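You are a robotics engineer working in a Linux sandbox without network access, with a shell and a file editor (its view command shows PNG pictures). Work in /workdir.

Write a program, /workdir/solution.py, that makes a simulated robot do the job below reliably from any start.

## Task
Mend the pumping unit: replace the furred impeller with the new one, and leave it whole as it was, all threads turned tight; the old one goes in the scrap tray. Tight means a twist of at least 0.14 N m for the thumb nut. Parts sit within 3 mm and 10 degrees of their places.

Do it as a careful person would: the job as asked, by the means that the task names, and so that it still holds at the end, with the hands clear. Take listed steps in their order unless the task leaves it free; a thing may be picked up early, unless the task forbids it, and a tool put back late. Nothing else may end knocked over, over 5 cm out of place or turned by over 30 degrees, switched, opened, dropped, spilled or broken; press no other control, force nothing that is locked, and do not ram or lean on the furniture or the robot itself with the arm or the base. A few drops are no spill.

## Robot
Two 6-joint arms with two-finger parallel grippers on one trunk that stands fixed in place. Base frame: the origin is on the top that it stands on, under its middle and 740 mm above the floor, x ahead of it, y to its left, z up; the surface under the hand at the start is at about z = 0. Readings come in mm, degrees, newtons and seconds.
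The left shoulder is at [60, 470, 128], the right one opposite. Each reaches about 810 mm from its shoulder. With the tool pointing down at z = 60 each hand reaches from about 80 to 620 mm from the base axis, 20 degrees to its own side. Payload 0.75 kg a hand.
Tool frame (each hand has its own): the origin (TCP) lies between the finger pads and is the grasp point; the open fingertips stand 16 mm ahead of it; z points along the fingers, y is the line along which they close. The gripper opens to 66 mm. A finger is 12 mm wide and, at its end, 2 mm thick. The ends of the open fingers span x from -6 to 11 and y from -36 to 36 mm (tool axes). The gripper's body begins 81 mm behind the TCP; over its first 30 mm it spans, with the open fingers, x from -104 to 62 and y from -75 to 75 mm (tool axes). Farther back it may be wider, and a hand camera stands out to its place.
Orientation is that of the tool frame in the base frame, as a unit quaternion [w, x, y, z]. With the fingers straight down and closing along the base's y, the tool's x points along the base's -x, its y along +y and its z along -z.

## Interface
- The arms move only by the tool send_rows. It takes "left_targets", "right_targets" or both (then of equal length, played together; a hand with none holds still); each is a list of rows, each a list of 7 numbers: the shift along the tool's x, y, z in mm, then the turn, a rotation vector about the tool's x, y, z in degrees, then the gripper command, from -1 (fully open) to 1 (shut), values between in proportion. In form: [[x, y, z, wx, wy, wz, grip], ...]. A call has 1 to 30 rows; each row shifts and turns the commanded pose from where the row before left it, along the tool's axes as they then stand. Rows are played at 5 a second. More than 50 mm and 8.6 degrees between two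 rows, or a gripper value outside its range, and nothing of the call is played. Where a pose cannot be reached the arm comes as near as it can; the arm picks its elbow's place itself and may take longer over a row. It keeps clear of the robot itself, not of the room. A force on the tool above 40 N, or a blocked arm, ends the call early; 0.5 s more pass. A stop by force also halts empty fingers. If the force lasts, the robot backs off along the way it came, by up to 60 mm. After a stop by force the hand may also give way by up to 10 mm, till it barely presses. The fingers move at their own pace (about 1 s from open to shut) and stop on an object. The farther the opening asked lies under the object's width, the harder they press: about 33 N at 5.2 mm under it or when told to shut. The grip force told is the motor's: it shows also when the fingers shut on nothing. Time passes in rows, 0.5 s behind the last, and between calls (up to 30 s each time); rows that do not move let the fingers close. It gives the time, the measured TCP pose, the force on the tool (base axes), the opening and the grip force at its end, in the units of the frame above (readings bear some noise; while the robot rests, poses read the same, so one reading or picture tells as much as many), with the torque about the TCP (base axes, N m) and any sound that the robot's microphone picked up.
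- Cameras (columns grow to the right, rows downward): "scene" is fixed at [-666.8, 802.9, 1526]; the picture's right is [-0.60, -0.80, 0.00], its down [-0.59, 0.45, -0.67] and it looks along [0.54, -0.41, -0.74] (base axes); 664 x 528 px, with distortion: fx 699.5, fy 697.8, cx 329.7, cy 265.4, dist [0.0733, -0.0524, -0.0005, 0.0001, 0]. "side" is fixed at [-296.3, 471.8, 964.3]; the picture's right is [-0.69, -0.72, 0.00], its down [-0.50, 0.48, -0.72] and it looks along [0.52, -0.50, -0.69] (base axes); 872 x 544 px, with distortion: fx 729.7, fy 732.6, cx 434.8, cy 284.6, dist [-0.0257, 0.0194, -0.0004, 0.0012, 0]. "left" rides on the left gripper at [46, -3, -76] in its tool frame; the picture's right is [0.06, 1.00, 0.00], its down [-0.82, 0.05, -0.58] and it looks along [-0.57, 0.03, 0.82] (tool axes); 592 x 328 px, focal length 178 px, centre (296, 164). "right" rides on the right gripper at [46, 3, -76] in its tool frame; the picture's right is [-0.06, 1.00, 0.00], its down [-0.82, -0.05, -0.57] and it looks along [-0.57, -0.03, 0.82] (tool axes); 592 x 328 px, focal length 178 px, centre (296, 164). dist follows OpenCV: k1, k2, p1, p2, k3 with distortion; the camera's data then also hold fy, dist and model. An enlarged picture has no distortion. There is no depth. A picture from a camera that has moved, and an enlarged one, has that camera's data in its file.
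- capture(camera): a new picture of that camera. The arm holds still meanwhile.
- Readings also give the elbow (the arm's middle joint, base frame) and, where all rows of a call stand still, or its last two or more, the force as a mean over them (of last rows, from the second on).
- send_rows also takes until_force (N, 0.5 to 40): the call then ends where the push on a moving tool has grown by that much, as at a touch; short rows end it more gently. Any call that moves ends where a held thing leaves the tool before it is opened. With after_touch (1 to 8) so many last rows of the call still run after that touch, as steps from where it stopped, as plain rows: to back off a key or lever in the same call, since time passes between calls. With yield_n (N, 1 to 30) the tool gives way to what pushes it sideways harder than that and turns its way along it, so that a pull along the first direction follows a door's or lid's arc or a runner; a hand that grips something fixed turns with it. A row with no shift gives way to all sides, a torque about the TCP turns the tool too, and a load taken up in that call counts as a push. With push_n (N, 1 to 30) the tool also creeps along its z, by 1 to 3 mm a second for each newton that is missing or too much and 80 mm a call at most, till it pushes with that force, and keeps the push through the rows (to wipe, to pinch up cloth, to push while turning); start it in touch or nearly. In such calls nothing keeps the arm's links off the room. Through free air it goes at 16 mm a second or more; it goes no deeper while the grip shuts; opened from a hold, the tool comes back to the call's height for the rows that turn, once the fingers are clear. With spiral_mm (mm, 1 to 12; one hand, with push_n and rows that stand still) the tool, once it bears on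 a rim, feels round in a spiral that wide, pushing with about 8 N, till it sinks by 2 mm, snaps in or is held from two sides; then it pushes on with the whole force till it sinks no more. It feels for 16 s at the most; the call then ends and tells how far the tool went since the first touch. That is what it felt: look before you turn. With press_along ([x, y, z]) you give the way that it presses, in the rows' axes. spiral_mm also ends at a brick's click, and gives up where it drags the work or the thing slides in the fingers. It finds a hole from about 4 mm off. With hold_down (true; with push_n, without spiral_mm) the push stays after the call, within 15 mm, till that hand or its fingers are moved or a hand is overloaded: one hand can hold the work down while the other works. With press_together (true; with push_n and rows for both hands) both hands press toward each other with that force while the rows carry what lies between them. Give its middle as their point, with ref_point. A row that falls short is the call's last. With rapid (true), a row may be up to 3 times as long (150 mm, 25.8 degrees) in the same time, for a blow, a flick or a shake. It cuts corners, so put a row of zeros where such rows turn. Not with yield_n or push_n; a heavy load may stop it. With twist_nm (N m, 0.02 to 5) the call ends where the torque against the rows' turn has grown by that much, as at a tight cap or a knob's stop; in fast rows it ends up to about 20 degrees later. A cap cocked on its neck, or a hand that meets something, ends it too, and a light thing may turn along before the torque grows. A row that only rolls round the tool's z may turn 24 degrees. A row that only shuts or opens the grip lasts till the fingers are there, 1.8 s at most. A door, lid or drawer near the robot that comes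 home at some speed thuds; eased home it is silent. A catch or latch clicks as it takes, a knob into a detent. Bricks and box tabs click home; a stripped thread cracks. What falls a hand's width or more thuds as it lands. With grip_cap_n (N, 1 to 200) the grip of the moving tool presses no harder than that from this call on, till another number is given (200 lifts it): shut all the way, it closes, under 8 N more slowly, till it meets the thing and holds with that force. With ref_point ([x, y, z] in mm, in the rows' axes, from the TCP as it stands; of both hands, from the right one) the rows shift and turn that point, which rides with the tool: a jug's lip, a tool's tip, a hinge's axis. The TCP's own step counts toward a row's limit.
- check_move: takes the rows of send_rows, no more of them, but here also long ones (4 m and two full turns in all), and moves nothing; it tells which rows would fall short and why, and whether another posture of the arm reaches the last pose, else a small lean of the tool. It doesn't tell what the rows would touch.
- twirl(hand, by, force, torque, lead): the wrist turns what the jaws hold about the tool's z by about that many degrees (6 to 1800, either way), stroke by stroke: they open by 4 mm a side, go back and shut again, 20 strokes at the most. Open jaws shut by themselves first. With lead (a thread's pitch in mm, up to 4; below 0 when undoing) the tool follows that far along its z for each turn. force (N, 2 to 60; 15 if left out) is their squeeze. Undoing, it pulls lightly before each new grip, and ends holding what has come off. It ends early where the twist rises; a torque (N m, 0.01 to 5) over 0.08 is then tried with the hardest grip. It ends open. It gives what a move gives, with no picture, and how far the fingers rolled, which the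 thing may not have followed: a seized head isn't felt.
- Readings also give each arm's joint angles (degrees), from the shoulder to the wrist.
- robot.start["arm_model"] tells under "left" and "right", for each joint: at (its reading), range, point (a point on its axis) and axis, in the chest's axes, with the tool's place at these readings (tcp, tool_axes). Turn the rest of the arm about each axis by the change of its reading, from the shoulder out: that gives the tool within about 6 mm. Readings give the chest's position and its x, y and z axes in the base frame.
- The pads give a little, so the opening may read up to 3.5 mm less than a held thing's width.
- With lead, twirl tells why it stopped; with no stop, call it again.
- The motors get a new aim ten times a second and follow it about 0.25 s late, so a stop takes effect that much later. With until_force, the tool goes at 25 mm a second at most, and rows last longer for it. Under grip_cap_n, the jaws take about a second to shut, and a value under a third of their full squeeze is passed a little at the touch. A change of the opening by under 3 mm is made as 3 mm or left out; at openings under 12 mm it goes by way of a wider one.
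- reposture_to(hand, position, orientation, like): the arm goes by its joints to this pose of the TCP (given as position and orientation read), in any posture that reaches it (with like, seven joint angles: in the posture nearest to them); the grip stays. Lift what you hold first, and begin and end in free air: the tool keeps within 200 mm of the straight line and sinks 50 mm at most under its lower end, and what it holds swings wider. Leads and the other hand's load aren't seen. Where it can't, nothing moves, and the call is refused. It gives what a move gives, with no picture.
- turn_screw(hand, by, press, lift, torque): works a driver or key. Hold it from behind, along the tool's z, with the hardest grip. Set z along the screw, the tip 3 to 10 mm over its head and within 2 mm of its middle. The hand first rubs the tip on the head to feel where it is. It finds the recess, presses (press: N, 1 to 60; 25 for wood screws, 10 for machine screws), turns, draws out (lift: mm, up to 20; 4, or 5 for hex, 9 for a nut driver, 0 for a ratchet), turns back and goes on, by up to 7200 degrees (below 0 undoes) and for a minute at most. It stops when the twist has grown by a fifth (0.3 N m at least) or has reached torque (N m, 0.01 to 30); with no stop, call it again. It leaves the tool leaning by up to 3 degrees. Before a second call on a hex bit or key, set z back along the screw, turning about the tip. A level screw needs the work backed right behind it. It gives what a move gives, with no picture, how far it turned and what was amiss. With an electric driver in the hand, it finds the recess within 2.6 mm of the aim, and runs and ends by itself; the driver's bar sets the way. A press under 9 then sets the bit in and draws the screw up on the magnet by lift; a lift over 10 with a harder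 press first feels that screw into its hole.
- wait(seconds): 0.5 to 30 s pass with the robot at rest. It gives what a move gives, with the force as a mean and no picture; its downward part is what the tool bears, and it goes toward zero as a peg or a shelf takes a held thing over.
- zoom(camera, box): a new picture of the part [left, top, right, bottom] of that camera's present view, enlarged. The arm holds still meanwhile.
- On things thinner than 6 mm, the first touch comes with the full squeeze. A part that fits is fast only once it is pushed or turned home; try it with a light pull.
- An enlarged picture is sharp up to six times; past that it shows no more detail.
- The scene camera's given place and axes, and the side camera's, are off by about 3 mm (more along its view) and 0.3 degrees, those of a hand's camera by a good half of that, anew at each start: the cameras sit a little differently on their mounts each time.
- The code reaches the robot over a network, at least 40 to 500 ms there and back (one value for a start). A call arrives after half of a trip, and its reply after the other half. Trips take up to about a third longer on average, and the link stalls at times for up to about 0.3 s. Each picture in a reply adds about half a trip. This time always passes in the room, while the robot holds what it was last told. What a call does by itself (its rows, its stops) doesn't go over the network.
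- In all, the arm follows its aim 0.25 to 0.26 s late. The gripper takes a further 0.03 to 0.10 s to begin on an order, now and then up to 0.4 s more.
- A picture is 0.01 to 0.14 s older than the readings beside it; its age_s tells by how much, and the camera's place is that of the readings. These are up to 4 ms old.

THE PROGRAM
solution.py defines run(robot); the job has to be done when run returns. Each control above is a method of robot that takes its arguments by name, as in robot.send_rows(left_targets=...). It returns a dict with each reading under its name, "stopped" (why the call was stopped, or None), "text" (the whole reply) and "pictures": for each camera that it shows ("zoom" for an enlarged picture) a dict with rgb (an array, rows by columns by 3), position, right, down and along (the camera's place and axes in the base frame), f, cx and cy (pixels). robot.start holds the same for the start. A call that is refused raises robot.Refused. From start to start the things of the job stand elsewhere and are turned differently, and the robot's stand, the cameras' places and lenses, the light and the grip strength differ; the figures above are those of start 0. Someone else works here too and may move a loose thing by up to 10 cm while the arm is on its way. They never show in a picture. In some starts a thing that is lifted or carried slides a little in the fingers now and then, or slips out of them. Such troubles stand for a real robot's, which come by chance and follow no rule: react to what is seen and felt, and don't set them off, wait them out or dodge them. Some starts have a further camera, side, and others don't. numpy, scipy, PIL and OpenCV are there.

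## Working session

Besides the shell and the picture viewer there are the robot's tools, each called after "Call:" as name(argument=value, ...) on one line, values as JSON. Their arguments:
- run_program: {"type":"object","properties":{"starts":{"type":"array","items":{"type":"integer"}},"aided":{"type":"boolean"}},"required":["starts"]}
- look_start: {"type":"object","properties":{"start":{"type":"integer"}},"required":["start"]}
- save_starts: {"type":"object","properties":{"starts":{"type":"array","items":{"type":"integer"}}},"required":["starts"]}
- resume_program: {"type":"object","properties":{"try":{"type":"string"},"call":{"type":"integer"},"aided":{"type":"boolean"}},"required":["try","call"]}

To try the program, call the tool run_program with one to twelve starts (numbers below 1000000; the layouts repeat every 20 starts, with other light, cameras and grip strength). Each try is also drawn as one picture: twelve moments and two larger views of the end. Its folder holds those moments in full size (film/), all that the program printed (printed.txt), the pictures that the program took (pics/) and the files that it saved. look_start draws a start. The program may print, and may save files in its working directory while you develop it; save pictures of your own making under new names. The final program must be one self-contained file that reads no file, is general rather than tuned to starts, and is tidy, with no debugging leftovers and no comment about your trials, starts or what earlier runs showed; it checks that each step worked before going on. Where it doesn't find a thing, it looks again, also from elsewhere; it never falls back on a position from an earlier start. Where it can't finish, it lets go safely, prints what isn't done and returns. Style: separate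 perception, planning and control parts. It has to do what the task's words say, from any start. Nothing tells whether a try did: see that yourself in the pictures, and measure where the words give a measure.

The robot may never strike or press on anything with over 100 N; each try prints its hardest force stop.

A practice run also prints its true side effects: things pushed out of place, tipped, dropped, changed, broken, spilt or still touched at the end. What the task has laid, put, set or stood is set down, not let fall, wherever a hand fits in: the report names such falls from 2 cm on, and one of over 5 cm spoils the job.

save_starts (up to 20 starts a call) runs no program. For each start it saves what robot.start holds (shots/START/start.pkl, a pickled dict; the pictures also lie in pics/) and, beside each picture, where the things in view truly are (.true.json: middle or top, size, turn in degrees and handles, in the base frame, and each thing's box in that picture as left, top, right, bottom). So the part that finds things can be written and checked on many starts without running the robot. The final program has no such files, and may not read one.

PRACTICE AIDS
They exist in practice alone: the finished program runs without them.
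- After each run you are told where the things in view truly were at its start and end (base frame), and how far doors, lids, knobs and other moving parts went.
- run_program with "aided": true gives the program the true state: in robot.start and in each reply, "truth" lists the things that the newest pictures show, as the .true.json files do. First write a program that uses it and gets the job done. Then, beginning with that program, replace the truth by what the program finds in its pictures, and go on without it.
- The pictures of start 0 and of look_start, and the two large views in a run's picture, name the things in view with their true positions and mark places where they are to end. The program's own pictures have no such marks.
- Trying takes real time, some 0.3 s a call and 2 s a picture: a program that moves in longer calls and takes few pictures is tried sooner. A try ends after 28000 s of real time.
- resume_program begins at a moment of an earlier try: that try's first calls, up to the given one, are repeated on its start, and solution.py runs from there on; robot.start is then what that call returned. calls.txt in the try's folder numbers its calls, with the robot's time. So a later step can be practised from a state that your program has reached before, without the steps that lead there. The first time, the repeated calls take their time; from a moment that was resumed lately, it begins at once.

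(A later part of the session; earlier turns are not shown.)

View /workdir/pics/m.png

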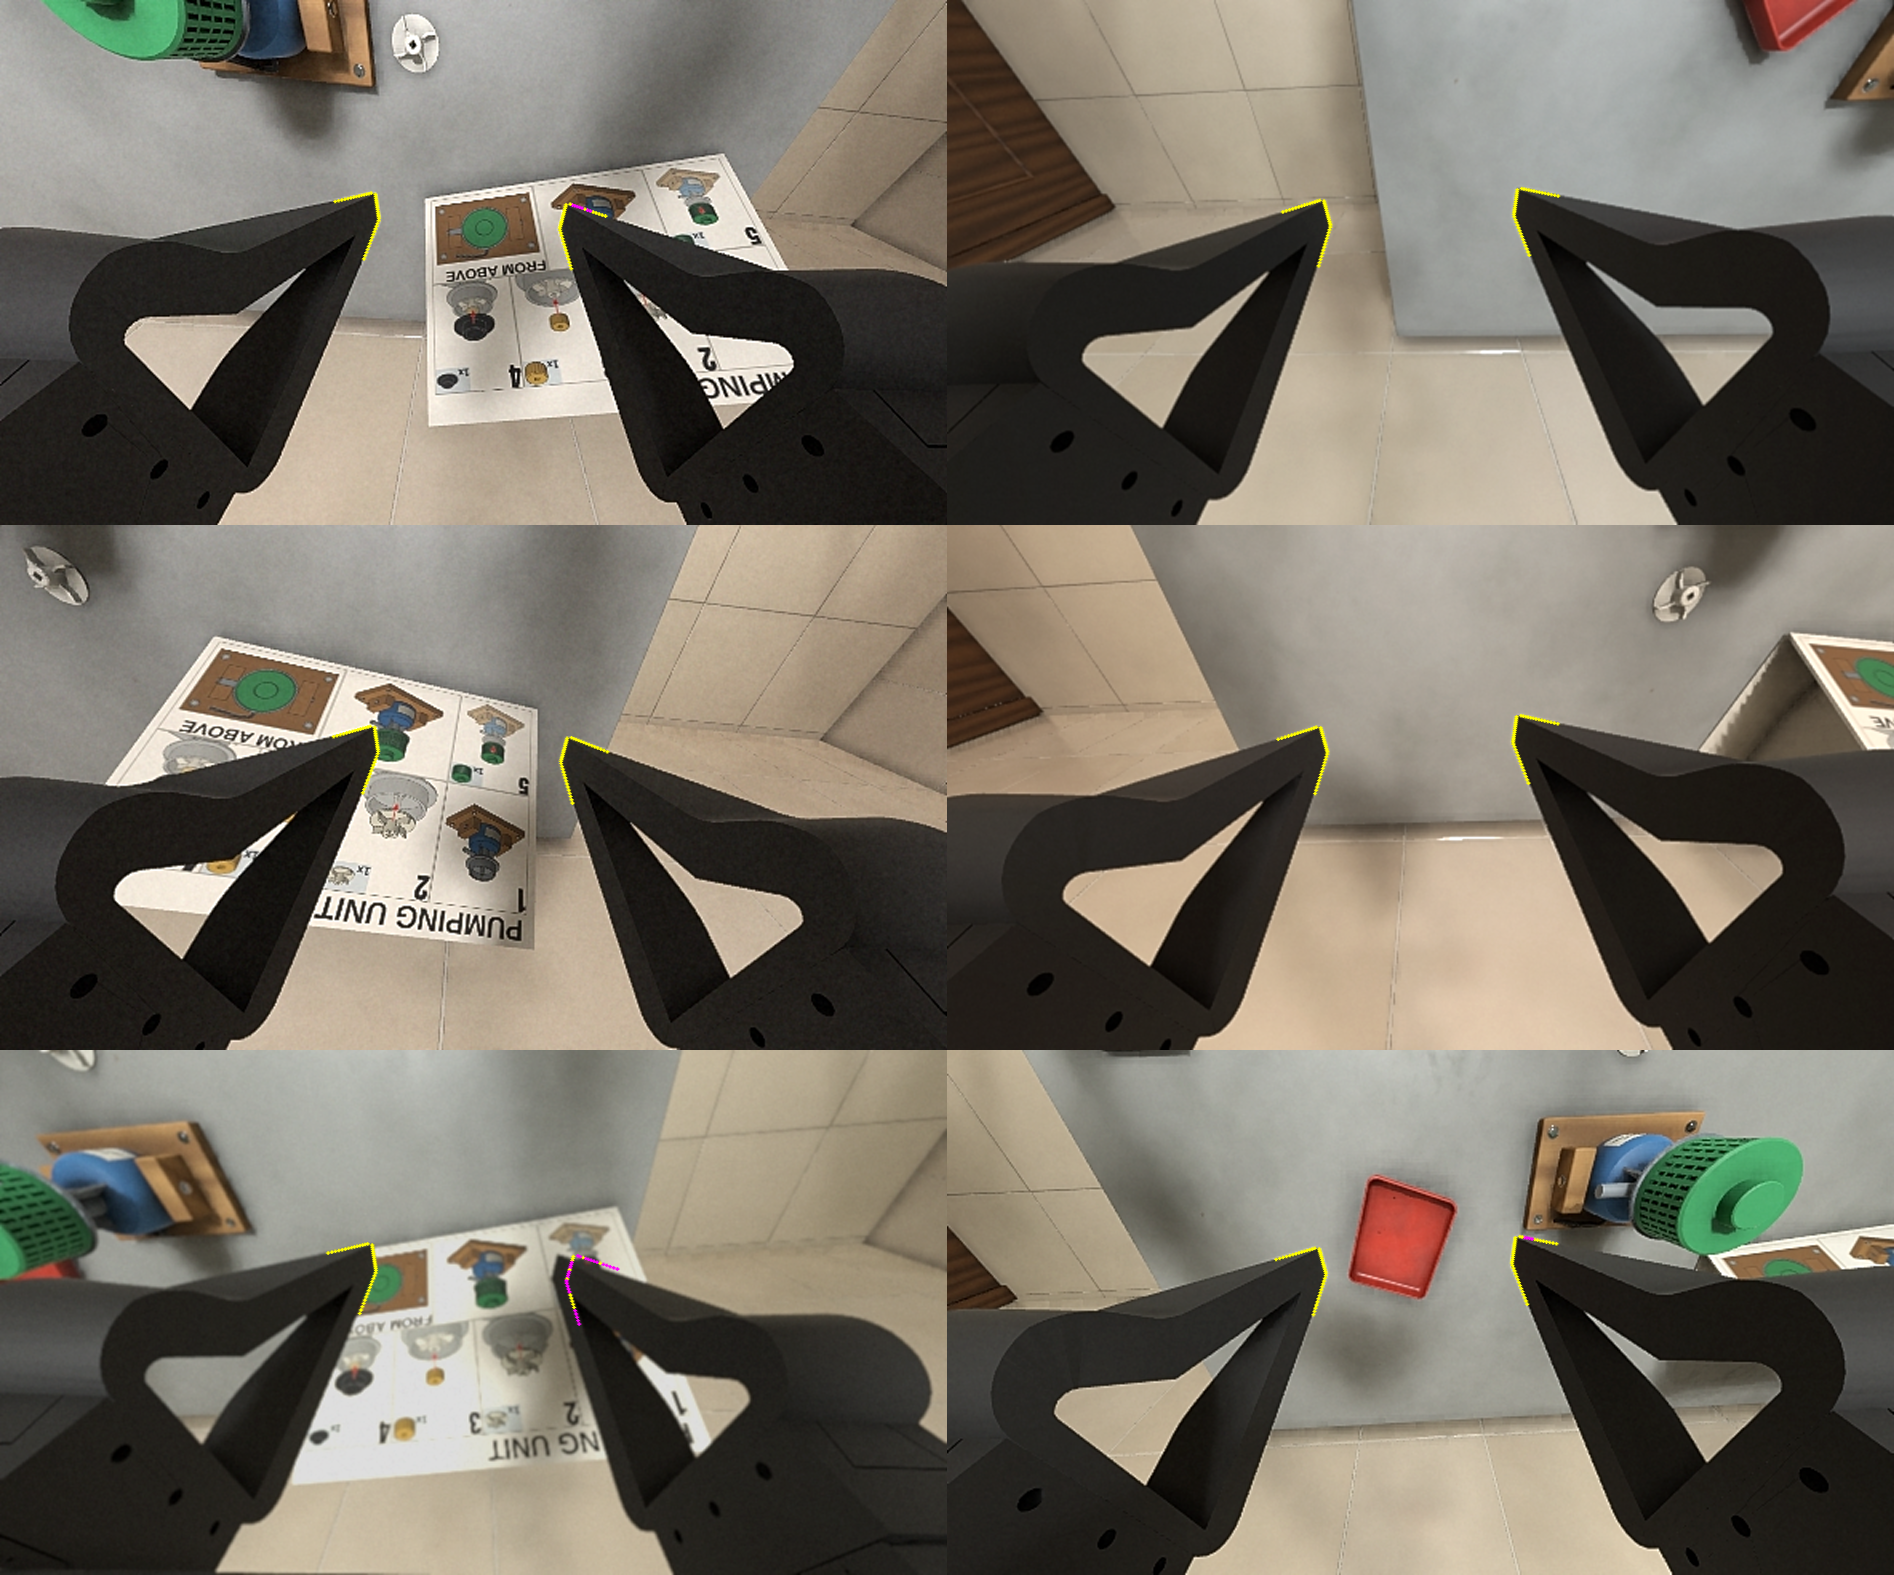

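```bash
cd /workdir; for s in 53 45 41 44; do grep -h "raised" runs/038_start$s/log.txt | head -1; done; echo; n=$(grep -h raised runs/038_start45/log.txt | head -1 | awk '{print $1}'); dev/L 038_start45 $((n-12)) $((n+22)) "hover\|regrip\|settle" | cut -c1-175; echo;  n=$(grep -h raised runs/038_start41/log.txt | head -1 | awk '{print $1}'); dev/L 038_start41 $((n-10)) $((n+16)) "hover\|regrip\|settle" | cut -c1-175
```

```text
 255  489.2     find raised Trouble('the new impeller is nowhere to be seen')
 262  577.5    move raised Trouble('the thumb nut slipped out of the fingers')
 344  677.1    move raised Trouble('the inlet cover slipped out of the fingers')
 219  427.9      pick_up raised Trouble("the new impeller isn't where it was")

 250 556.9 move l err [-0.6 2.1 4. -0.8 0.2 -0.1] at <268.8 305.3 309.0 y-38.2 t0.8> F[ 0.7 -1. -5.3] tw 0.01 o 30.0 q6 3 
 252 556.9 * measure_on_table thumb nut <264.0 308.0 0.0 y-149.9 t0.0> -> <266.7 307.0 -1.2 y-149.9 t0.2> 0.62/55 TRUE [268.0, 307.0] z0.0 y-99.0 t0
 252 556.9 pick_up left thumb nut
 254 563.3 move l err [ 2.3 0.7 -1.1 0. 0. -0.1] at <269.6 307.6 49.9 y-15.0 t0.0> F[ 1.4 -0.5 4.3] tw -0.07 o 33.8 q6 -20 
 255 563.3 * measure_part thumb nut <266.7 307.0 -0.0 y-149.9 t0.0> -> <268.9 304.1 -0.1 y-149.9 t0.1> 0.82/77 TRUE [268.0, 307.0] z0.0 y-99.0 t0
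 255 563.3 grip left thumb nut <269.4 304.0 19.4 y-14.9 t0.0>
 256 566.7 move l err [-1.2 0.8 -0.3 0. 0. -0. ] at <268.2 304.8 20.2 y-14.9 t0.0> F[ 1.6 -0.6 4.6] tw -0.07 o 33.8 q6 -21 
 259 571.2 shut l 200 at <269.4 303.6 19.8 y-14.8 t0.6> F[ 3.2 -2.8 6. ] tw -0.05 o 20.5 q6 -20 
 260 573.7 move l err [-1. -0.3 0. 0. -0. 0. ] at <268.4 303.2 49.9 y-14.8 t0.5> F[ 0.1 0.6 -7.3] tw -0.01 o 20.5 q6 -21 
 260 573.7 enter thumb nut
 261 576.2 !! heard: thud | stopped in row 5 (left hand): the held thing left the tool; the commanded pose is now the measured one
 262 577.5 move raised Trouble('the thumb nut slipped out of the fingers')
 262 577.5 enter raised Trouble('the thumb nut slipped out of the fingers')
 262 577.5 refit raised Trouble('the thumb nut slipped out of the fingers')
 262 577.5 clear_hands
 263 580.2 move l err [-0.4 0.1 -0.8 -0.4 -0.3 0.1] at <267.5 304.3 244.2 y-14.6 t1.0> F[-0.4 -0.4 -5.8] tw -0.01 o 0.0 q6 -21 
 263 580.2 refit thumb nut
 263 580.2 find thumb nut
 263 580.2 look_for left thumb nut [267.3 304.3 0. ]
 264 582.7 move l err [-0.3 -0.4 -0.8 0.2 0.1 -0. ] at <267.1 303.9 304.2 y-38.2 t0.2> F[-5.5 4. -7. ] tw 0.01 o 0.0 q6 2 
 266 582.7 * measure_on_table thumb nut <268.0 312.0 0.0 y-149.8 t0.0> -> <266.1 310.1 -1.1 y-149.8 t0.2> 0.67/59 TRUE [267.0, 310.0] z0.0 y-87.0 t0
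 266 582.7 remove thumb nut
 266 582.7 fetch thumb nut
 266 582.7 find thumb nut
 266 582.7 look_for left thumb nut [266.1 310.1 -0. ]
 267 586.1 move l err [-0.5 0.3 1.8 -0.3 -0.1 -0.2] at <265.6 310.4 306.8 y-37.6 t0.3> F[ 6. -5.2 4.8] tw 0.02 o 0.0 q6 3 
 269 586.1 * measure_on_table thumb nut <268.0 308.0 0.0 y-149.8 t0.0> -> <267.0 309.3 -1.3 y-149.8 t0.2> 0.65/58 TRUE [267.0, 310.0] z0.0 y-87.0 t0
 269 586.1 pick_up left thumb nut
 271 593.3 move l err [ 0.1 -1.4 2.8 -0.1 -0. -0.3] at <267.6 307.7 53.8 y-30.1 t0.1> F[ 0.7 -0.9 4.3] tw -0.01 o 33.8 q6 -5 
 272 593.3 * measure_part thumb nut <267.0 309.3 -0.0 y-149.8 t0.0> -> <268.0 307.6 -0.1 y-149.8 t0.1> 0.85/80 TRUE [267.0, 310.0] z0.0 y-87.0 t0
 272 593.3 grip left thumb nut <268.4 307.4 19.4 y-29.8 t0.0>
 273 597.0 move l err [ 0.2 1.6 -1.3 -0.1 -0. -0.2] at <268.6 309.0 19.1 y-30.0 t0.1> F[ 0.8 -1.3 4.3] tw 0.02 o 33.8 q6 -5 
 277 603.2 shut l 200 at <268.6 307.1 19.5 y-29.8 t0.4> F[ 5.2 -2.3 4. ] tw 0.00 o 20.9 q6 -6 
 278 605.7 move l err [-1.6 0.3 -1.9 0. -0. 0. ] at <267.0 307.4 47.6 y-29.8 t0.4> F[ 0.5 0.7 -7.1] tw -0.01 o 20.9 q6 -6 
 278 605.7 enter thumb nut
 279 608.6 move l err [ 1.4 -3.2 1.5 -0.1 -0.1 0.3] at <268.4 304.1 236.0 y-29.5 t0.6> F[ 0.5 0.5 -5.8] tw 0.01 o 20.9 q6 -6 
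 280 613.7 move l err [-4.8 2.6 0.9 0.4 -0.6 -0.3] at <147.3 51.4 235.4 y82.0 t1.0> F[-2.2 10.6 -5.5] tw -0.01 o 20.9 q6 -158 
 281 615.8 move l err [-1. 0.1 -1.2 0.2 -0.1 0. ] at <151.1 49.0 201.3 y82.3 t0.6> F[ 0. -2.4 4.3] tw -0.01 o 20.9 q6 -158 
 282 615.8 * measure_held thumb nut <150.9 48.2 181.8 y-37.7 t0.2> -> <150.9 49.0 180.8 y-37.7 t0.1> 0.92/67 TRUE [149.0, 50.0] z181.0 y25.0 t1
 283 615.8 * pump top off by [-0.3 0.2 0.6] y-0.4 t0.3> 0.80/107
 284 619.3 move l err [ 1.1 0. 0. -0.1 0.1 0.2] at <153.2 48.0 199.5 y82.4 t0.6> F[-1.7 5.6 -1.5] tw 0.04 o 20.9 q6 -158 

 335 661.3 move l err [ 6. -3.6 3.3 -0.4 -0.6 -0. ] at <291.4 345.7 65.8 y-30.0 t0.7> F[ 0.8 -0. 4.1] tw 0.01 o 54.5 q6 7 
 336 661.3 * measure_part inlet cover <282.1 351.2 -0.0 y45.0 t0.0> -> <284.4 350.7 0.4 y45.0 t0.5> 0.99/119 TRUE [291.0, 356.0] z0.0 y-45.0 t0
 336 661.3 grip left inlet cover <287.7 348.8 28.4 y-30.0 t0.0>
 337 664.4 move l err [-3.7 0.4 0.2 -0.1 -0.3 -0.5] at <284.1 349.3 29.6 y-30.5 t0.3> F[ 0.4 -0.5 4.1] tw 0.01 o 54.5 q6 7 
 340 668.2 shut l 25 at <287.0 348.7 29.5 y-30.4 t1.2> F[-1.9 -0.4 2.6] tw -0.00 o 39.9 q6 7 
 341 670.4 move l err [ 0.2 0.4 -1.4 0.1 0.2 -0. ] at <287.2 349.0 58.0 y-30.4 t0.9> F[ 0.1 -0.6 -6.5] tw 0.02 o 39.9 q6 7 
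 341 670.4 enter inlet cover
 342 673.0 move l err [-1.2 1. -1.6 0. -0.3 0.2] at <286.0 350.0 242.4 y-30.2 t1.2> F[ 1.1 -0.2 -5. ] tw -0.02 o 39.9 q6 7 
 343 676.0 !! heard: thud | stopped in row 7 (left hand): the held thing left the tool; the commanded pose is now the measured one
 344 677.1 move raised Trouble('the inlet cover slipped out of the fingers')
 344 677.1 enter raised Trouble('the inlet cover slipped out of the fingers')
 344 677.1 refit raised Trouble('the inlet cover slipped out of the fingers')
 344 677.1 clear_hands
 344 677.1 refit inlet cover
 344 677.1 inspect inlet cover
 346 680.3 move l err [ 0.1 1.3 3.1 -0.1 -0.2 0.1] at <246.2 93.3 234.1 y-61.7 t0.2> F[-4.5 8.6 -4.6] tw 0.01 o 54.1 q6 2 
 347 682.1 move l err [-0.2 0.5 0.5 0.1 -0.1 -0.1] at <245.9 92.5 217.0 y-61.8 t0.1> F[ 0.7 -1. 4. ] tw -0.02 o 54.1 q6 2 
 348 682.1 * pump top off by [ 0.5 0.3 -0.5] 5 y0.3 t0.5> 0.98/83
 349 682.1 * measure_on_pump inlet cover <244.3 95.4 154.0 y6.2 t0.0> -> <244.3 95.4 159.6 y6.2 t0.4> 0.17/21 TRUE [254.0, 470.0] z0.0 y-49.0 t0
 349 682.1 find inlet cover
 349 682.1 look_for left inlet cover [251.6 142. 0. ]
 350 684.4 move l err [-0.6 -0.4 -1.2 -0.1 0.1 0.1] at <244.8 91.8 229.8 y-61.7 t0.0> F[-3.8 8.3 -5.1] tw -0.03 o 54.1 q6 2 
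 351 686.5 move l err [ 1.9 -0.9 0.8 -0.3 -0.1 0.1] at <253.4 141.1 305.8 y-57.3 t0.3> F[-0.3 -0.6 -4.6] tw 0.04 o 54.1 q6 2 
 353 686.5 * measure_on_table inlet cover <126.0 92.0 0.0 y6.2 t0.0> -> <128.1 97.8 -0.0 y6.2 t0.2> 0.34/41 TRUE [254.0, 470.0] z0.0 y-49.0 t0
 354 686.5 * measure_on_table inlet cover <153.0 119.0 0.0 y6.2 t0.0> -> <153.1 119.2 0.1 y6.2 t0.1> 0.23/28 TRUE [254.0, 470.0] z0.0 y-49.0 t0
 354 686.5 fixed_views
 356 686.5 look_for left inlet cover [252. 470. 0.]
 357 691.8 move l err [-1.8 3.5 -1.2 -1. 0.2 0.2] at <250.2 473.5 303.8 y2.1 t1.0> F[ 5.3 -0.5 4.7] tw 0.02 o 54.1 q6 4 
 359 691.8 * measure_on_table inlet cover <243.0 461.0 0.0 y6.2 t0.0> -> <244.4 463.8 0.8 y6.2 t0.5> 0.79/95 TRUE [254.0, 470.0] z0.0 y-49.0 t0
 359 691.8 remove inlet cover
 359 691.8 fetch inlet cover
 359 691.8 find inlet cover
 359 691.8 look_for left inlet cover [244.4 463.8 0. ]
 360 694.2 move l err [-2. 3.1 0.9 -0.4 -0.4 0.2] at <243.9 466.9 305.9 y0.4 t0.5> F[6.2 1. 4.8] tw -0.01 o 54.1 q6 3 
```

```bash
cd /workdir; n=$(grep -h raised runs/038_start53/log.txt | head -1 | awk '{print $1}'); dev/L 038_start53 $((n-45)) $((n+25)) "hover\|regrip\|settle\| move " | cut -c1-175; echo;  n=$(grep -h raised runs/038_start44/log.txt | head -1 | awk '{print $1}'); dev/L 038_start44 $((n-8)) $((n+10)) "hover\|regrip\|settle" | cut -c1-175
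```

```text
 212 407.1 look_for right new impeller [ 104. -513.5 0. ]
 214 410.2 look_for right new impeller [140. 0. 0.]
 216 417.3 look_for right new impeller [ 140. -220. 0.]
 219 420.6 * measure_on_table new impeller <143.0 -208.0 0.0 y39.7 t0.0> -> <144.6 -204.6 -0.0 y39.7 t0.0> 0.17/16 TRUE [345.0, -74.0] z0.0 y129.0 t0
 220 420.6 * measure_on_table new impeller <156.0 -143.0 0.0 y39.7 t0.0> -> <156.1 -143.3 -0.0 y39.7 t0.0> 0.11/11 TRUE [345.0, -74.0] z0.0 y129.0 t0
 221 420.6 * measure_on_table new impeller <110.5 -84.5 0.0 y39.7 t0.0> -> <113.5 -77.7 0.0 y39.7 t0.0> 0.20/9 TRUE [345.0, -74.0] z0.0 y129.0 t0
 223 428.1 look_for left new impeller [140. 220. 0.]
 227 439.4 look_for right new impeller [ 140. -380. 0.]
 230 442.3 * measure_on_table new impeller <143.0 -201.5 0.0 y39.7 t0.0> -> <143.5 -202.9 -0.2 y39.7 t0.1> 0.15/14 TRUE [345.0, -74.0] z0.0 y129.0 t0
 232 448.0 look_for left new impeller [140. 380. 0.]
 236 456.4 look_for right new impeller [300. 0. 0.]
 238 461.1 look_for right new impeller [ 300. -220. 0.]
 241 464.1 * measure_on_table new impeller <221.0 -253.5 0.0 y39.7 t0.0> -> <213.2 -252.2 -0.1 y39.7 t0.0> 0.20/11 TRUE [345.0, -74.0] z0.0 y129.0 t0
 242 464.1 * measure_on_table new impeller <143.0 -143.0 0.0 y39.7 t0.0> -> <145.5 -140.2 0.2 y39.7 t0.1> 0.18/17 TRUE [345.0, -74.0] z0.0 y129.0 t0
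 244 470.5 look_for left new impeller [300. 220. 0.]
 248 479.8 look_for right new impeller [ 300. -380. 0.]
 251 482.0 * measure_on_table new impeller <221.0 -247.0 0.0 y39.7 t0.0> -> <220.1 -249.2 0.1 y39.7 t0.0> 0.16/15 TRUE [345.0, -74.0] z0.0 y129.0 t0
 253 486.9 look_for left new impeller [300. 380. 0.]
 255 489.2 find raised Trouble('the new impeller is nowhere to be seen')
 255 489.2 fetch raised Trouble('the new impeller is nowhere to be seen')
 255 489.2 refit raised Trouble('the new impeller is nowhere to be seen')
 255 489.2 clear_hands
 255 489.2 refit new impeller
 255 489.2 remove new impeller
 255 489.2 fetch new impeller
 255 489.2 find new impeller
 257 493.7 look_for right new impeller [343.9 -66.2 0. ]
 260 498.1 * measure_on_table new impeller <344.5 -65.0 0.0 y39.7 t0.0> -> <343.2 -67.1 0.7 y39.7 t0.4> 0.91/171 TRUE [345.0, -74.0] z0.0 y129.0 t0
 260 498.1 pick_up_anyhow new impeller .
 260 498.1 pick_up right new impeller .
 262 505.0 * measure_part new impeller <343.2 -67.1 0.0 y39.7 t0.0> -> <343.9 -66.3 0.6 y39.7 t0.4> 0.89/68 TRUE [345.0, -74.0] z0.0 y129.0 t0
 262 505.0 grip right new impeller <353.3 -69.7 30.1 y-20.3 t24.0>
 269 516.6 shut r 200 at <354.0 -69.8 30.4 y-20.9 t24.3> F[ 0.6 0.1 -0.4] tw 0.03 o 16.2 q6 59 
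 270 518.9 park right .
 270 518.9 set_down right <390.0 -115.0 0.0 y15.0 t0.0>
 274 527.2 * measure_held new impeller <390.6 -115.1 36.3 y14.7 t0.2> -> <390.6 -115.1 36.9 y15.1 t0.6> 0.87/106 TRUE [391.0, -123.0] z36.0 y105.0 t0
 279 537.1 find new impeller
 279 537.1 look_for right new impeller [ 390.3 -112.7 0. ]

 211 407.4 * measure_on_table furred impeller <273.0 -240.5 0.0 y-30.1 t0.0> -> <271.8 -241.7 5.0 y-29.7 t0.6> 0.93/174 TRUE [279.0, -242.0] z4.0 y-12
 211 407.4 refit new impeller
 211 407.4 remove new impeller
 211 407.4 fetch new impeller
 211 407.4 find new impeller
 211 407.4 look_for right new impeller [252.1 -74.4 0. ]
 212 411.2 move r err [-2.2 0.6 -0.4 0. -0.3 0.3] at <249.9 -73.9 304.6 y63.8 t0.3> F[ -5.1 -10.8 -8.8] tw -0.01 o 30.0 q6 2 
 214 411.2 * measure_on_table new impeller <253.5 -71.5 0.0 y34.8 t0.0> -> <252.3 -74.1 1.6 y34.9 t0.3> 0.90/170 TRUE [258.0, -75.0] z0.0 y-55.0 t0
 214 411.2 pick_up_anyhow new impeller .
 214 411.2 pick_up left new impeller .
 215 414.9 move r err [-0.3 0. 1.3 -0.2 0. -0. ] at <249.6 -73.8 306.3 y63.8 t0.3> F[ -5.3 -11.7 -9.1] tw 0.01 o 30.0 q6 2 
 216 419.4 move r err [-0.2 -1.7 1. 1.5 -0.8 0.4] at <229.8 -471.7 331.0 y0.4 t1.7> F[3.6 0.7 1.4] tw -0.02 o 30.0 q6 -3 
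 217 425.2 move l err [ 0. 0.5 -7.8 1.5 -0.2 -0.1] at <252.4 -72.9 223.2 y-100.2 t17.6> F[-6.4 16.2 -7.8] tw 0.02 o 30.0 q6 29 
 218 427.9 move l err [ 0.2 -3.8 3. -0.5 -0.3 0.1] at <252.6 -77.2 64.1 y-100.0 t16.5> F[ 1.3 -3.2 3.5] tw -0.00 o 30.0 q6 33 
 219 427.9 * measure_part new impeller <252.3 -74.1 0.0 y34.9 t0.0> -> <252.3 -74.1 0.0 y34.9 t0.0> 0.00/0 TRUE [160.0, -96.0] z0.0 y-53.0 t0
 219 427.9 pick_up raised Trouble("the new impeller isn't where it was")
 219 427.9 pick_up_anyhow raised Trouble("the new impeller isn't where it was")
 219 427.9 fetch raised Trouble("the new impeller isn't where it was")
 219 427.9 refit raised Trouble("the new impeller isn't where it was")
 219 427.9 clear_hands
 220 433.0 move l err [-1. -0. -1.5 -0.2 -0.1 -0.1] at <251.6 -77.2 243.5 y-100.0 t22.1> F[-6.8 17.6 -8.6] tw -0.05 o 30.0 q6 29 
 220 433.0 refit new impeller
 220 433.0 remove new impeller
 220 433.0 fetch new impeller
 220 433.0 find new impeller
 221 435.0 move l err [-1.4 -2.1 6.1 -0.8 -0.2 -0.1] at <250.2 -79.3 311.1 y-99.2 t31.6> F[ 4.5 -12.2 5.1] tw 0.02 o 30.0 q6 30 
 222 441.2 move l err [-1.2 5.1 2.4 -3.2 -1.2 0.9] at <228.8 475.1 332.4 y0.8 t3.4> F[ 4.4 -0.2 3.3] tw -0.00 o 30.0 q6 0 
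 222 441.2 look_for right new impeller [252.3 -74.1 0. ]
 223 445.7 move r err [-0.6 1.8 -4.6 -0.9 -0.3 -0.1] at <251.7 -72.3 300.4 y63.4 t1.0> F[ -4.8 -11.2 -8.5] tw 0.02 o 30.0 q6 3 
 225 445.7 * measure_on_table new impeller <156.0 -91.0 0.0 y34.9 t0.0> -> <154.8 -94.8 2.4 y36.8 t0.7> 0.97/183 TRUE [160.0, -96.0] z0.0 y-53.0 t0
 225 445.7 pick_up left new impeller
 226 448.6 move r err [-0.6 -0.2 0.9 0.2 -0.1 -0. ] at <251.1 -72.4 305.9 y63.3 t0.8> F[ -5.6 -12.3 -9.4] tw 0.04 o 30.0 q6 3 
 227 453.1 move r err [-4.6 -5.8 4.1 1.4 -0.7 -0.2] at <225.4 -475.8 334.1 y-0.2 t1.6> F[ 2.8 0.5 -1.2] tw -0.03 o 30.0 q6 -4 
 228 458.9 move l err [ 5.2 1. -13.7 1.6 -0.3 0.4] at <160.6 -90.0 217.3 y82.7 t14.3> F[-2.8 18. -8.1] tw -0.04 o 30.0 q6 -164 
 229 461.4 move l err [ 0.4 -0.7 5.9 -0.6 -0.4 0.4] at <155.8 -91.8 64.9 y82.3 t0.8> F[0.5 0.1 2.7] tw 0.00 o 30.0 q6 -165 
```

```bash
cd /workdir && wc -l src/* && cat src/g_job*
```

```text
  211 src/a_geometry.py
  282 src/b_edges.py
  187 src/c_models.py
  159 src/d_finding.py
  133 src/e_planning.py
  227 src/f_control.py
  490 src/g_job.py
 1689 total


# ----------------------------------------------------------------------------
# Control: looking about, and handling loose things
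# ----------------------------------------------------------------------------

LEANS = (0, 8, -8, 16, -16, 24, -24)


class Bench:
    """Both arms and what they know of the table. The main arm is the one nearer to the pump."""

    def __init__(self, robot, things):
        self.robot = robot
        self.arms = [Arm(robot, side) for side in ("right", "left")]
        self.things = things
        self.table = self.main = self.helper = None
        self.sightings = {arm: [] for arm in self.arms}
        self.views = []

    @property
    def pump(self):
        return self.table.pump

    def rest(self, arm):
        goal = pointing_down([230, arm.nominal.shoulder[1], 330])
        if np.linalg.norm(difference(goal, arm.pose)[:3]) > 30:
            arm.move(at_height(arm.pose, max(arm.pose[2, 3], LOOKOUT_HEIGHT)))
            arm.move(goal)

    def use(self, arm):
        for other in self.arms:
            if other is not arm:
                self.rest(other)
        return arm

    def arm_for(self, place):
        if level_distance(place, self.main.model.shoulder) < 560:
            return self.main
        return min(self.arms, key=lambda arm: level_distance(place, arm.model.shoulder))

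    def fixed_views(self):
        cameras = [camera for camera in ("scene", "side") if camera in self.robot.start["pictures"]]
        return [View(self.robot.capture(camera=camera)["pictures"][camera]) for camera in cameras]

    # The pump, and the arms' own errors

    def survey(self):
        for arm in self.arms:
            self.rest(arm)
        self.views = self.fixed_views()
        self.table = Table(self.locate_pump(), self.things)
        toward_right = self.pump[:3, 3] - [0, 25, 0]
        self.main, self.helper = sorted(self.arms, key=lambda arm: level_distance(toward_right, arm.model.shoulder))
        self.views += self.calibrate(self.helper) + self.calibrate(self.main)
        self.table.leaflet = find_leaflet(self.views)
        self.table.learn(self.views)

    def locate_pump(self):
        def views():
            yield from self.views
            for x, arm in itertools.product((250, 120, 380), self.arms):
                self.use(arm).move(lookout(arm.model, np.array([x, 0, 0]), 180, 340))
                yield arm.look()

        for view in views():
            pump = find_pump(view)
            if pump is not None:
                return stood_up(pump, view.eye)
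        raise Trouble("the pump is nowhere to be seen")

    def add_sighting(self, arm, seen):
        if abs(wrap(yaw_of(seen) - yaw_of(self.pump))) > 90:
            seen = seen @ upright((0, 0, 0), 180)
        self.sightings[arm].append((arm.joints, inverse(arm.pose) @ seen))
        arm.model = calibrated(arm.nominal, self.sightings[arm], self.pump)

    def calibrate(self, arm):
        """Corrects the arm's model by looks at the whole pump, and returns their views."""
        looks = []
        for stand_off, height, farthest in ((170, 330, 450), (90, 290, 480), (30, 255, 490), (130, 270, 470), (60, 310, 460)):
            self.use(arm).move(lookout(arm.model, self.pump[:3, 3], stand_off, height, farthest))
            view = arm.look()
            looks.append((view, arm.joints))
            seen = find_pump(view)
            if seen is not None:
                self.add_sighting(arm, seen)
            if len(self.sightings[arm]) == 3:
                break
        if not self.sightings[arm]:
            raise Trouble(f"the {arm.side} hand can't see the pump")
        for view, joints in looks:
            view.pose = arm.model.forward(joints) @ arm.mount
        return [view for view, _ in looks]

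    def sight_pump(self, *hiding):
        """Corrects the main arm's model so that it is exact over the shaft. `hiding` is what is in the way."""
        arm, top = self.main, make_pose(UP * PUMP_TOP)
        view = arm.look(np.vstack([slab_corners(self.pump, slab) for slab in (PUMP_SLABS[0], (0, 0, 40, RIM_HEIGHT))]))
        for points in hiding:
            view.block(points, 0.015)
        fit = measure(view, open_pump_edges, self.pump, [2, 2, 2, 0.5, 0.5, 0.5], 2.5, PUMP_TOP)
        if not fit.good:
            raise Trouble("the pump doesn't look as it should")
        arm.model = arm.model.corrected((self.pump @ top - fit.pose @ top)[:3, 3])

    # Loose things

    def find(self, thing, arm=None):
        """Looks where the thing was last seen, then where pictures suggest it is, then all over."""
        def places():
            if thing.pose is not None:
                yield thing.place * [1, 1, 0]
                self.views = self.fixed_views()
            views = [self.table.masked(view) for view in self.views]
            yield from likely_places(views, thing, self.table.open_places(thing), count=3)
            yield from level_grid([140, 300], [0, -220, 220, -380, 380]).reshape(-1, 3)

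        for place in places():
            if self.look_for(self.use(arm or self.arm_for(place)), thing, place):
                return
        raise Trouble(f"the {thing.name} is nowhere to be seen")

    def look_for(self, arm, thing, place):
        def look(*around):
            view = arm.look(*around)
            if arm.held:
                view.block(arm.held.bulk(arm.held_pose))
            return view

        arm.travel(lookout(arm.model, place, 60 if arm.held else 0))
        view = look()
        places = self.table.open_places(thing)
        places = places[level_distance(places, place) < 200]
        for spot in likely_places([self.table.masked(view)], thing, places, count=3):
            guess = upright(spot, 0 if thing.pose is None else yaw_of(thing.pose))
            fit = measure_on_table(look(thing.bulk(guess), thing.radius / 2 + 8), thing, guess)
            if fit.good:
                thing.pose, thing.lost = upright(fit.pose[:3, 3] * [1, 1, 0], yaw_of(fit.pose)), False
                self.table.learn([view])
                return True
        return False

    def hover(self, arm, part, tool):
        arm.set_opening(part.gape)
        arm.travel(shifted(tool, UP * part.headroom))

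    def grip(self, arm, part, tool, force=200, tolerance=1.0):
        arm.come_down(tool, tolerance)
        arm.shut(min(force, part.squeeze))
        if abs(arm.opening - part.width) > 3:
            arm.set_opening(part.gape)
            part.lost = True
            raise Trouble(f"the fingers missed the {part.name}")
        arm.held, arm.hold = part, inverse(arm.pose) @ part.pose
        arm.hold[1, 3] = 0

    def pick_up(self, arm, part, leans=(0,)):
        """Takes a part from the table, after a last look at it from close by."""
        tool = self.table.best_grasp(arm.model, part, leans)
        if tool is None:
            raise Trouble(f"there is no room to grip the {part.name}")
        self.hover(self.use(arm), part, tool)
        fit = measure_part(arm.look(part.bulk(part.pose)), part, part.pose, [3, 3, 0.3], [0.5, 0.5])
        if not fit.good:
            raise Trouble(f"the {part.name} isn't where it was")
        shift = fit.pose[:3, 3] - part.place
        part.pose = shifted(part.pose, shift)
        self.grip(arm, part, shifted(tool, shift))
        arm.move(shifted(arm.pose, UP * 30), step=8)

    def measure_hold(self, arm):
        """Sees how the part lies in the fingers."""
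        fit = measure_held(arm.look(arm.held.bulk(arm.held_pose)), arm.held, arm.held_pose, arm.pose)
        if fit.good:
            arm.hold = inverse(arm.pose) @ fit.pose
        return fit.good

    def let_go(self, arm):
        arm.relax()
        part = arm.release()
        arm.set_opening(part.gape)
        arm.move(shifted(arm.pose, UP * part.headroom), step=8)

    def set_down(self, arm, pose):
        """Stands the held part in this pose; tells whether it got there."""
        arm.travel(shifted(pose, UP * 35) @ inverse(arm.hold))
        self.measure_hold(arm)
        tool = pose @ inverse(arm.hold)
        arm.move(shifted(tool, UP * 5), step=7)
        arm.move(shifted(tool, UP * -1), step=2, touching=True)
        if arm.pose[2, 3] > tool[2, 3] + 7:
            arm.move(shifted(tool, UP * 35), step=8)
            return False
        self.let_go(arm)
        return True

    def park(self, arm, users):
        """Stands the held part on a bare spot from which each of the users can take it."""
        part = arm.held
        for place in itertools.islice(self.table.free_spots(part, [user.model for user in users]), 12):
            pose = self.table.best_release(arm.model, part, arm.hold, place)
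            if pose is not None and self.set_down(arm, pose):
                return
        raise Trouble(f"there is no room to set the {part.name} down")

    def fetch(self, part):
        """Gets a part from the table into the main hand, by way of a better spot if need be."""
        self.find(part)
        if self.table.best_grasp(self.main.model, part) is None:
            arm = self.pick_up_anyhow(part, [self.main, self.helper])
            self.park(arm, {arm, self.main})
            self.find(part)
        self.pick_up(self.main, part)

    def pick_up_anyhow(self, part, arms):
        """Takes the part with the first of these arms that can, and returns that arm."""
        for arm in arms:
            if self.table.best_grasp(arm.model, part, LEANS) is not None:
                self.pick_up(arm, part, LEANS)
                return arm
        raise Trouble(f"the {part.name} is out of reach")

    def clear_hands(self):
        """Leaves both hands empty and high up."""
        for arm in self.arms:
            arm.estimate_aim()
            if arm.pose[2, 3] < TRAVEL_CLEARANCE + 20:
                arm.move(at_height(arm.pose, TRAVEL_CLEARANCE + 30), step=12)
            if arm.held:
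                self.park(arm, [arm])


# ----------------------------------------------------------------------------
# Control: the repair
# ----------------------------------------------------------------------------

WRIST_SWING = 160.0
STROKE_LEAD = 0.71  # mm that the nut travels in one stroke
TIGHT, WELL_TIGHT = 0.19, 0.27  # N m, beyond the wrist's own friction
SEARCH = [(0, 0, 0), (0, 0, 0), (1.2, 0, 3), (-1.2, 0, -3), (0, 1.2, -3), (0, -1.2, 3), (2.2, 0, 6), (-2.2, 0, -6)]
ATTEMPTS = 5


class Repair:
    """The steps of the job. Each can be tried again from wherever it left the parts."""

    def __init__(self, robot):
        things = make_things()
        self.strainer, self.cover, self.nut, self.old, self.new, self.tray = things
        self.bench = Bench(robot, things)
        self.key_yaw = None  # of the shaft's square

    @property
    def arm(self):
        return self.bench.main

    def steps(self):
        return [
            ("look the table over", self.survey),
            ("take off the strainer", partial(self.remove, self.strainer)),
            ("take off the inlet cover", partial(self.remove, self.cover)),
            ("take off the thumb nut", partial(self.remove, self.nut)),
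            ("put the furred impeller in the scrap tray", self.scrap),
            ("fit the new impeller", partial(self.refit, self.new)),
            ("screw the thumb nut tight", partial(self.refit, self.nut)),
            ("put on the inlet cover", partial(self.refit, self.cover)),
            ("put on the strainer", partial(self.refit, self.strainer)),
        ]

    def attempt(self, step):
        """Tries a step till it works; tells whether it did."""
        for number in range(ATTEMPTS):
            try:
                if number:
                    self.bench.clear_hands()
                step()
                return True
            except (Trouble, self.bench.robot.Refused) as trouble:
                print(f"Trouble: {trouble}.")
        return False

    def withdraw(self):
        self.bench.clear_hands()
        for arm in self.bench.arms:
            self.bench.rest(arm)

    def survey(self):
        self.bench.survey()
        for part in (self.strainer, self.cover, self.nut, self.old):
            part.pose = self.on_pump(part.seat)
        self.bench.find(self.tray)
        self.bench.find(self.new)

    def on_pump(self, height, yaw=None):
        return upright(self.bench.pump[:3, 3] + UP * height, yaw_of(self.bench.pump) if yaw is None else yaw)

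    def outward_yaw(self, like=None):
        """The tool's yaw over the pump with the wrist least rolled, up to quarter turns from `like`."""
        yaw = self.arm.model.outward_yaw(self.bench.pump[:3, 3])
        return yaw if like is None else yaw + wrap(like - yaw, 90)

    def inspect(self, part):
        """Looks for the part on the pump from just above; tells whether it is there."""
        bench, guess = self.bench, self.on_pump(part.seat, yaw_of(part.pose))
        if level_distance(self.arm.pose[:3, 3], guess[:3, 3]) > 10 or abs(self.arm.pose[2, 3] - part.seat - 70) > 40:
            bench.hover(bench.use(self.arm), part, part.grasp(self.outward_yaw(), pose=guess))
        bench.sight_pump(part.bulk(guess))
        fit = measure_on_pump(self.arm.look(part.bulk(guess), 14), part, guess)
        if fit.good:
            part.pose, part.lost = fit.pose, False
        return fit.good

    def trace(self, part):
        """Finds a part that fell."""
        if part.lost and not (level_distance(part.place, self.bench.pump[:3, 3]) < 60 and self.inspect(part)):
            self.bench.find(part)

    # Taking apart

    def remove(self, part):
        self.trace(part)
        if not part.lies_about:
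            self.take_off(part)
            self.bench.park(self.arm, [self.arm])

    def take_off(self, part):
        bench, arm = self.bench, self.bench.use(self.arm)
        bench.hover(arm, part, part.grasp(self.outward_yaw()))
        self.inspect(part)
        if part is self.old:
            self.key_yaw = yaw_of(part.pose)
        part.pose = self.on_pump(part.seat if part.is_home else part.place[2], yaw_of(part.pose))
        if part is self.nut:
            self.unscrew()
        else:
            tool = part.grasp(self.outward_yaw(yaw_of(part.pose) + 45 if part.keyed else None))
            bench.hover(arm, part, tool)
            bench.grip(arm, part, tool)
        gripped = arm.pose
        arm.move(shifted(gripped, UP * 8), step=2, touching=True)
        if arm.pose[2, 3] < gripped[2, 3] + 4:
            if not arm.strain(shifted(gripped, UP * max(4, part.entry - part.place[2])), 36, 2):
                bench.let_go(arm)
                raise Trouble(f"the {part.name} doesn't come off")
        arm.move(at_height(gripped, max(arm.pose[2, 3], gripped[2, 3] + part.mouth + 8 - part.place[2])), step=5)

    def regrip_nut(self, height, wrist, force=200):
        arm, nut = self.arm, self.nut
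        if arm.held:
            arm.relax()
            arm.release()
            arm.set_opening(nut.gape)
        arm.roll(wrist - arm.joints[5])
        arm.estimate_aim()
        nut.pose = self.on_pump(height)
        self.bench.grip(arm, nut, nut.grasp(yaw_of(arm.pose)), force, tolerance=1.3)

    def unscrew(self):
        arm, nut = self.arm, self.nut
        start = nut.place[2]
        for stroke in range(14):
            height = min(start + stroke * STROKE_LEAD, nut.entry - 2)
            self.regrip_nut(height, WRIST_SWING)
            if stroke == 0:
                arm.roll(-30, step=4)
            arm.roll(-WRIST_SWING - arm.joints[5], advance=-STROKE_LEAD)
            if height > nut.entry - 4.5:
                before = arm.pose
                arm.move(shifted(before, UP * 5), step=2, touching=True)
                if arm.pose[2, 3] > before[2, 3] + 2.8:
                    return
        self.bench.let_go(arm)
        raise Trouble("the thumb nut doesn't come off")

    def scrap(self):
        bench, old, tray = self.bench, self.old, self.tray

        def into_tray(arm, hold):
            return bench.table.best_release(arm.model, old, hold, tray.place + UP * tray.floor, tray)

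        self.trace(old)
        if not old.lies_about:
            self.take_off(old)
            if into_tray(self.arm, self.arm.hold) is None:
                bench.park(self.arm, bench.arms)
        arm = self.arm
        if not arm.held:
            bench.find(old)
            if tray.holds(old):
                return
            arm = bench.pick_up_anyhow(old, sorted(bench.arms, key=lambda arm: level_distance(tray.place, arm.model.shoulder)))
        bench.find(tray, arm)
        pose = into_tray(arm, arm.hold)
        if pose is None or not bench.set_down(arm, pose):
            raise Trouble("the hand can't get into the scrap tray")
        bench.find(tray, arm)
        bench.find(old, arm)
        if not tray.holds(old):
            raise Trouble("the furred impeller isn't in the scrap tray")

    # Putting together

    def refit(self, part):
        fell = part.lost
        self.trace(part)
        if part.lies_about or not fell:
            self.remove(part)
            self.bench.fetch(part)
            self.enter(part)
        if part is self.nut:
            self.screw_on()
        else:
            self.press_home(part)

    def home_yaw(self, part):
        """How the held part is to be turned on the pump."""
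        in_hand = yaw_of(self.arm.held_pose) - yaw_of(self.arm.pose)
        if part.keyed:
            return self.outward_yaw(self.key_yaw - in_hand) + in_hand
        return self.outward_yaw() + WRIST_SWING + in_hand if part is self.nut else yaw_of(self.bench.pump)

    def enter(self, part):
        """Lowers the held part into line with the shaft."""
        arm = self.arm
        for x, y, turn in SEARCH:
            arm.travel(self.on_pump(part.mouth + 8, self.home_yaw(part)) @ inverse(arm.hold))
            self.bench.measure_hold(arm)
            self.bench.sight_pump(part.bulk(arm.held_pose))
            tool = shifted(self.on_pump(0, self.home_yaw(part) + turn), [x, y, 0]) @ inverse(arm.hold)
            arm.move(shifted(tool, UP * (part.mouth + 4)), step=6)
            arm.come_down(shifted(tool, UP * (part.mouth + 1.5)), 0.7)
            arm.move(shifted(tool, UP * (part.entry - 6)), step=2, touching=True)
            if arm.held_pose[2, 3] < part.entry or arm.strain(shifted(tool, UP * part.entry), 15, 2):
                return
            arm.move(shifted(tool, UP * (part.mouth + 8)), step=4)
        raise Trouble(f"the {part.name} doesn't go on")

    def press_home(self, part):
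        bench, arm = self.bench, self.arm
        for _ in range(3):
            if not arm.held:
                bench.grip(arm, part, part.grasp(yaw_of(arm.pose)))
            tool = at_height(arm.pose, arm.pose[2, 3] + part.seat - arm.held_pose[2, 3])
            arm.move(shifted(tool, UP * -2), step=3, touching=True)
            arm.strain(shifted(tool, UP * (-4 if part.keyed else -10)), 32, 3)
            bench.let_go(arm)
            if not self.inspect(part):
                part.lost = True
                break
            if part.is_home:
                return
        raise Trouble(f"the {part.name} doesn't go home")

    def screw_on(self):
        arm, nut = self.arm, self.nut
        start, idle = nut.entry - 2.3 if arm.held else nut.place[2], []
        for stroke in range(14):
            if stroke or not arm.held:
                self.regrip_nut(max(start - stroke * STROKE_LEAD, nut.seat), -WRIST_SWING, force=22)
            if not arm.roll(WRIST_SWING - arm.joints[5], step=8, advance=STROKE_LEAD, twist_nm=0.1):
                idle.append(arm.twist)
                continue
            self.bench.let_go(arm)
            if self.inspect(nut) and nut.is_home and self.tighten(np.median(idle or [0.05])):
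                return
        if arm.held:
            self.bench.let_go(arm)
        raise Trouble("the thumb nut doesn't get tight")

    def tighten(self, idle):
        """Turns the nut in small steps till it is well tight or the fingers slip; tells whether it is tight."""
        arm = self.arm
        self.regrip_nut(self.nut.seat, -60)
        start, last, most = arm.pose, 0.0, 0.0
        while most < WELL_TIGHT and arm.joints[5] < 40 and level_distance(arm.pose[:3, 3], start[:3, 3]) < 1.5:
            arm.roll(2.5)
            twist = arm.twist - idle
            last, most = twist, max(most, (last + twist) / 2)
        self.bench.let_go(arm)
        return most > TIGHT


def run(robot):
    repair = Repair(robot)
    steps = repair.steps()
    while steps and repair.attempt(steps[0][1]):
        steps.pop(0)
    repair.attempt(repair.withdraw)
    print("Not done: " + "; ".join(name for name, _ in steps) + "." if steps else "The pump is mended.")
```

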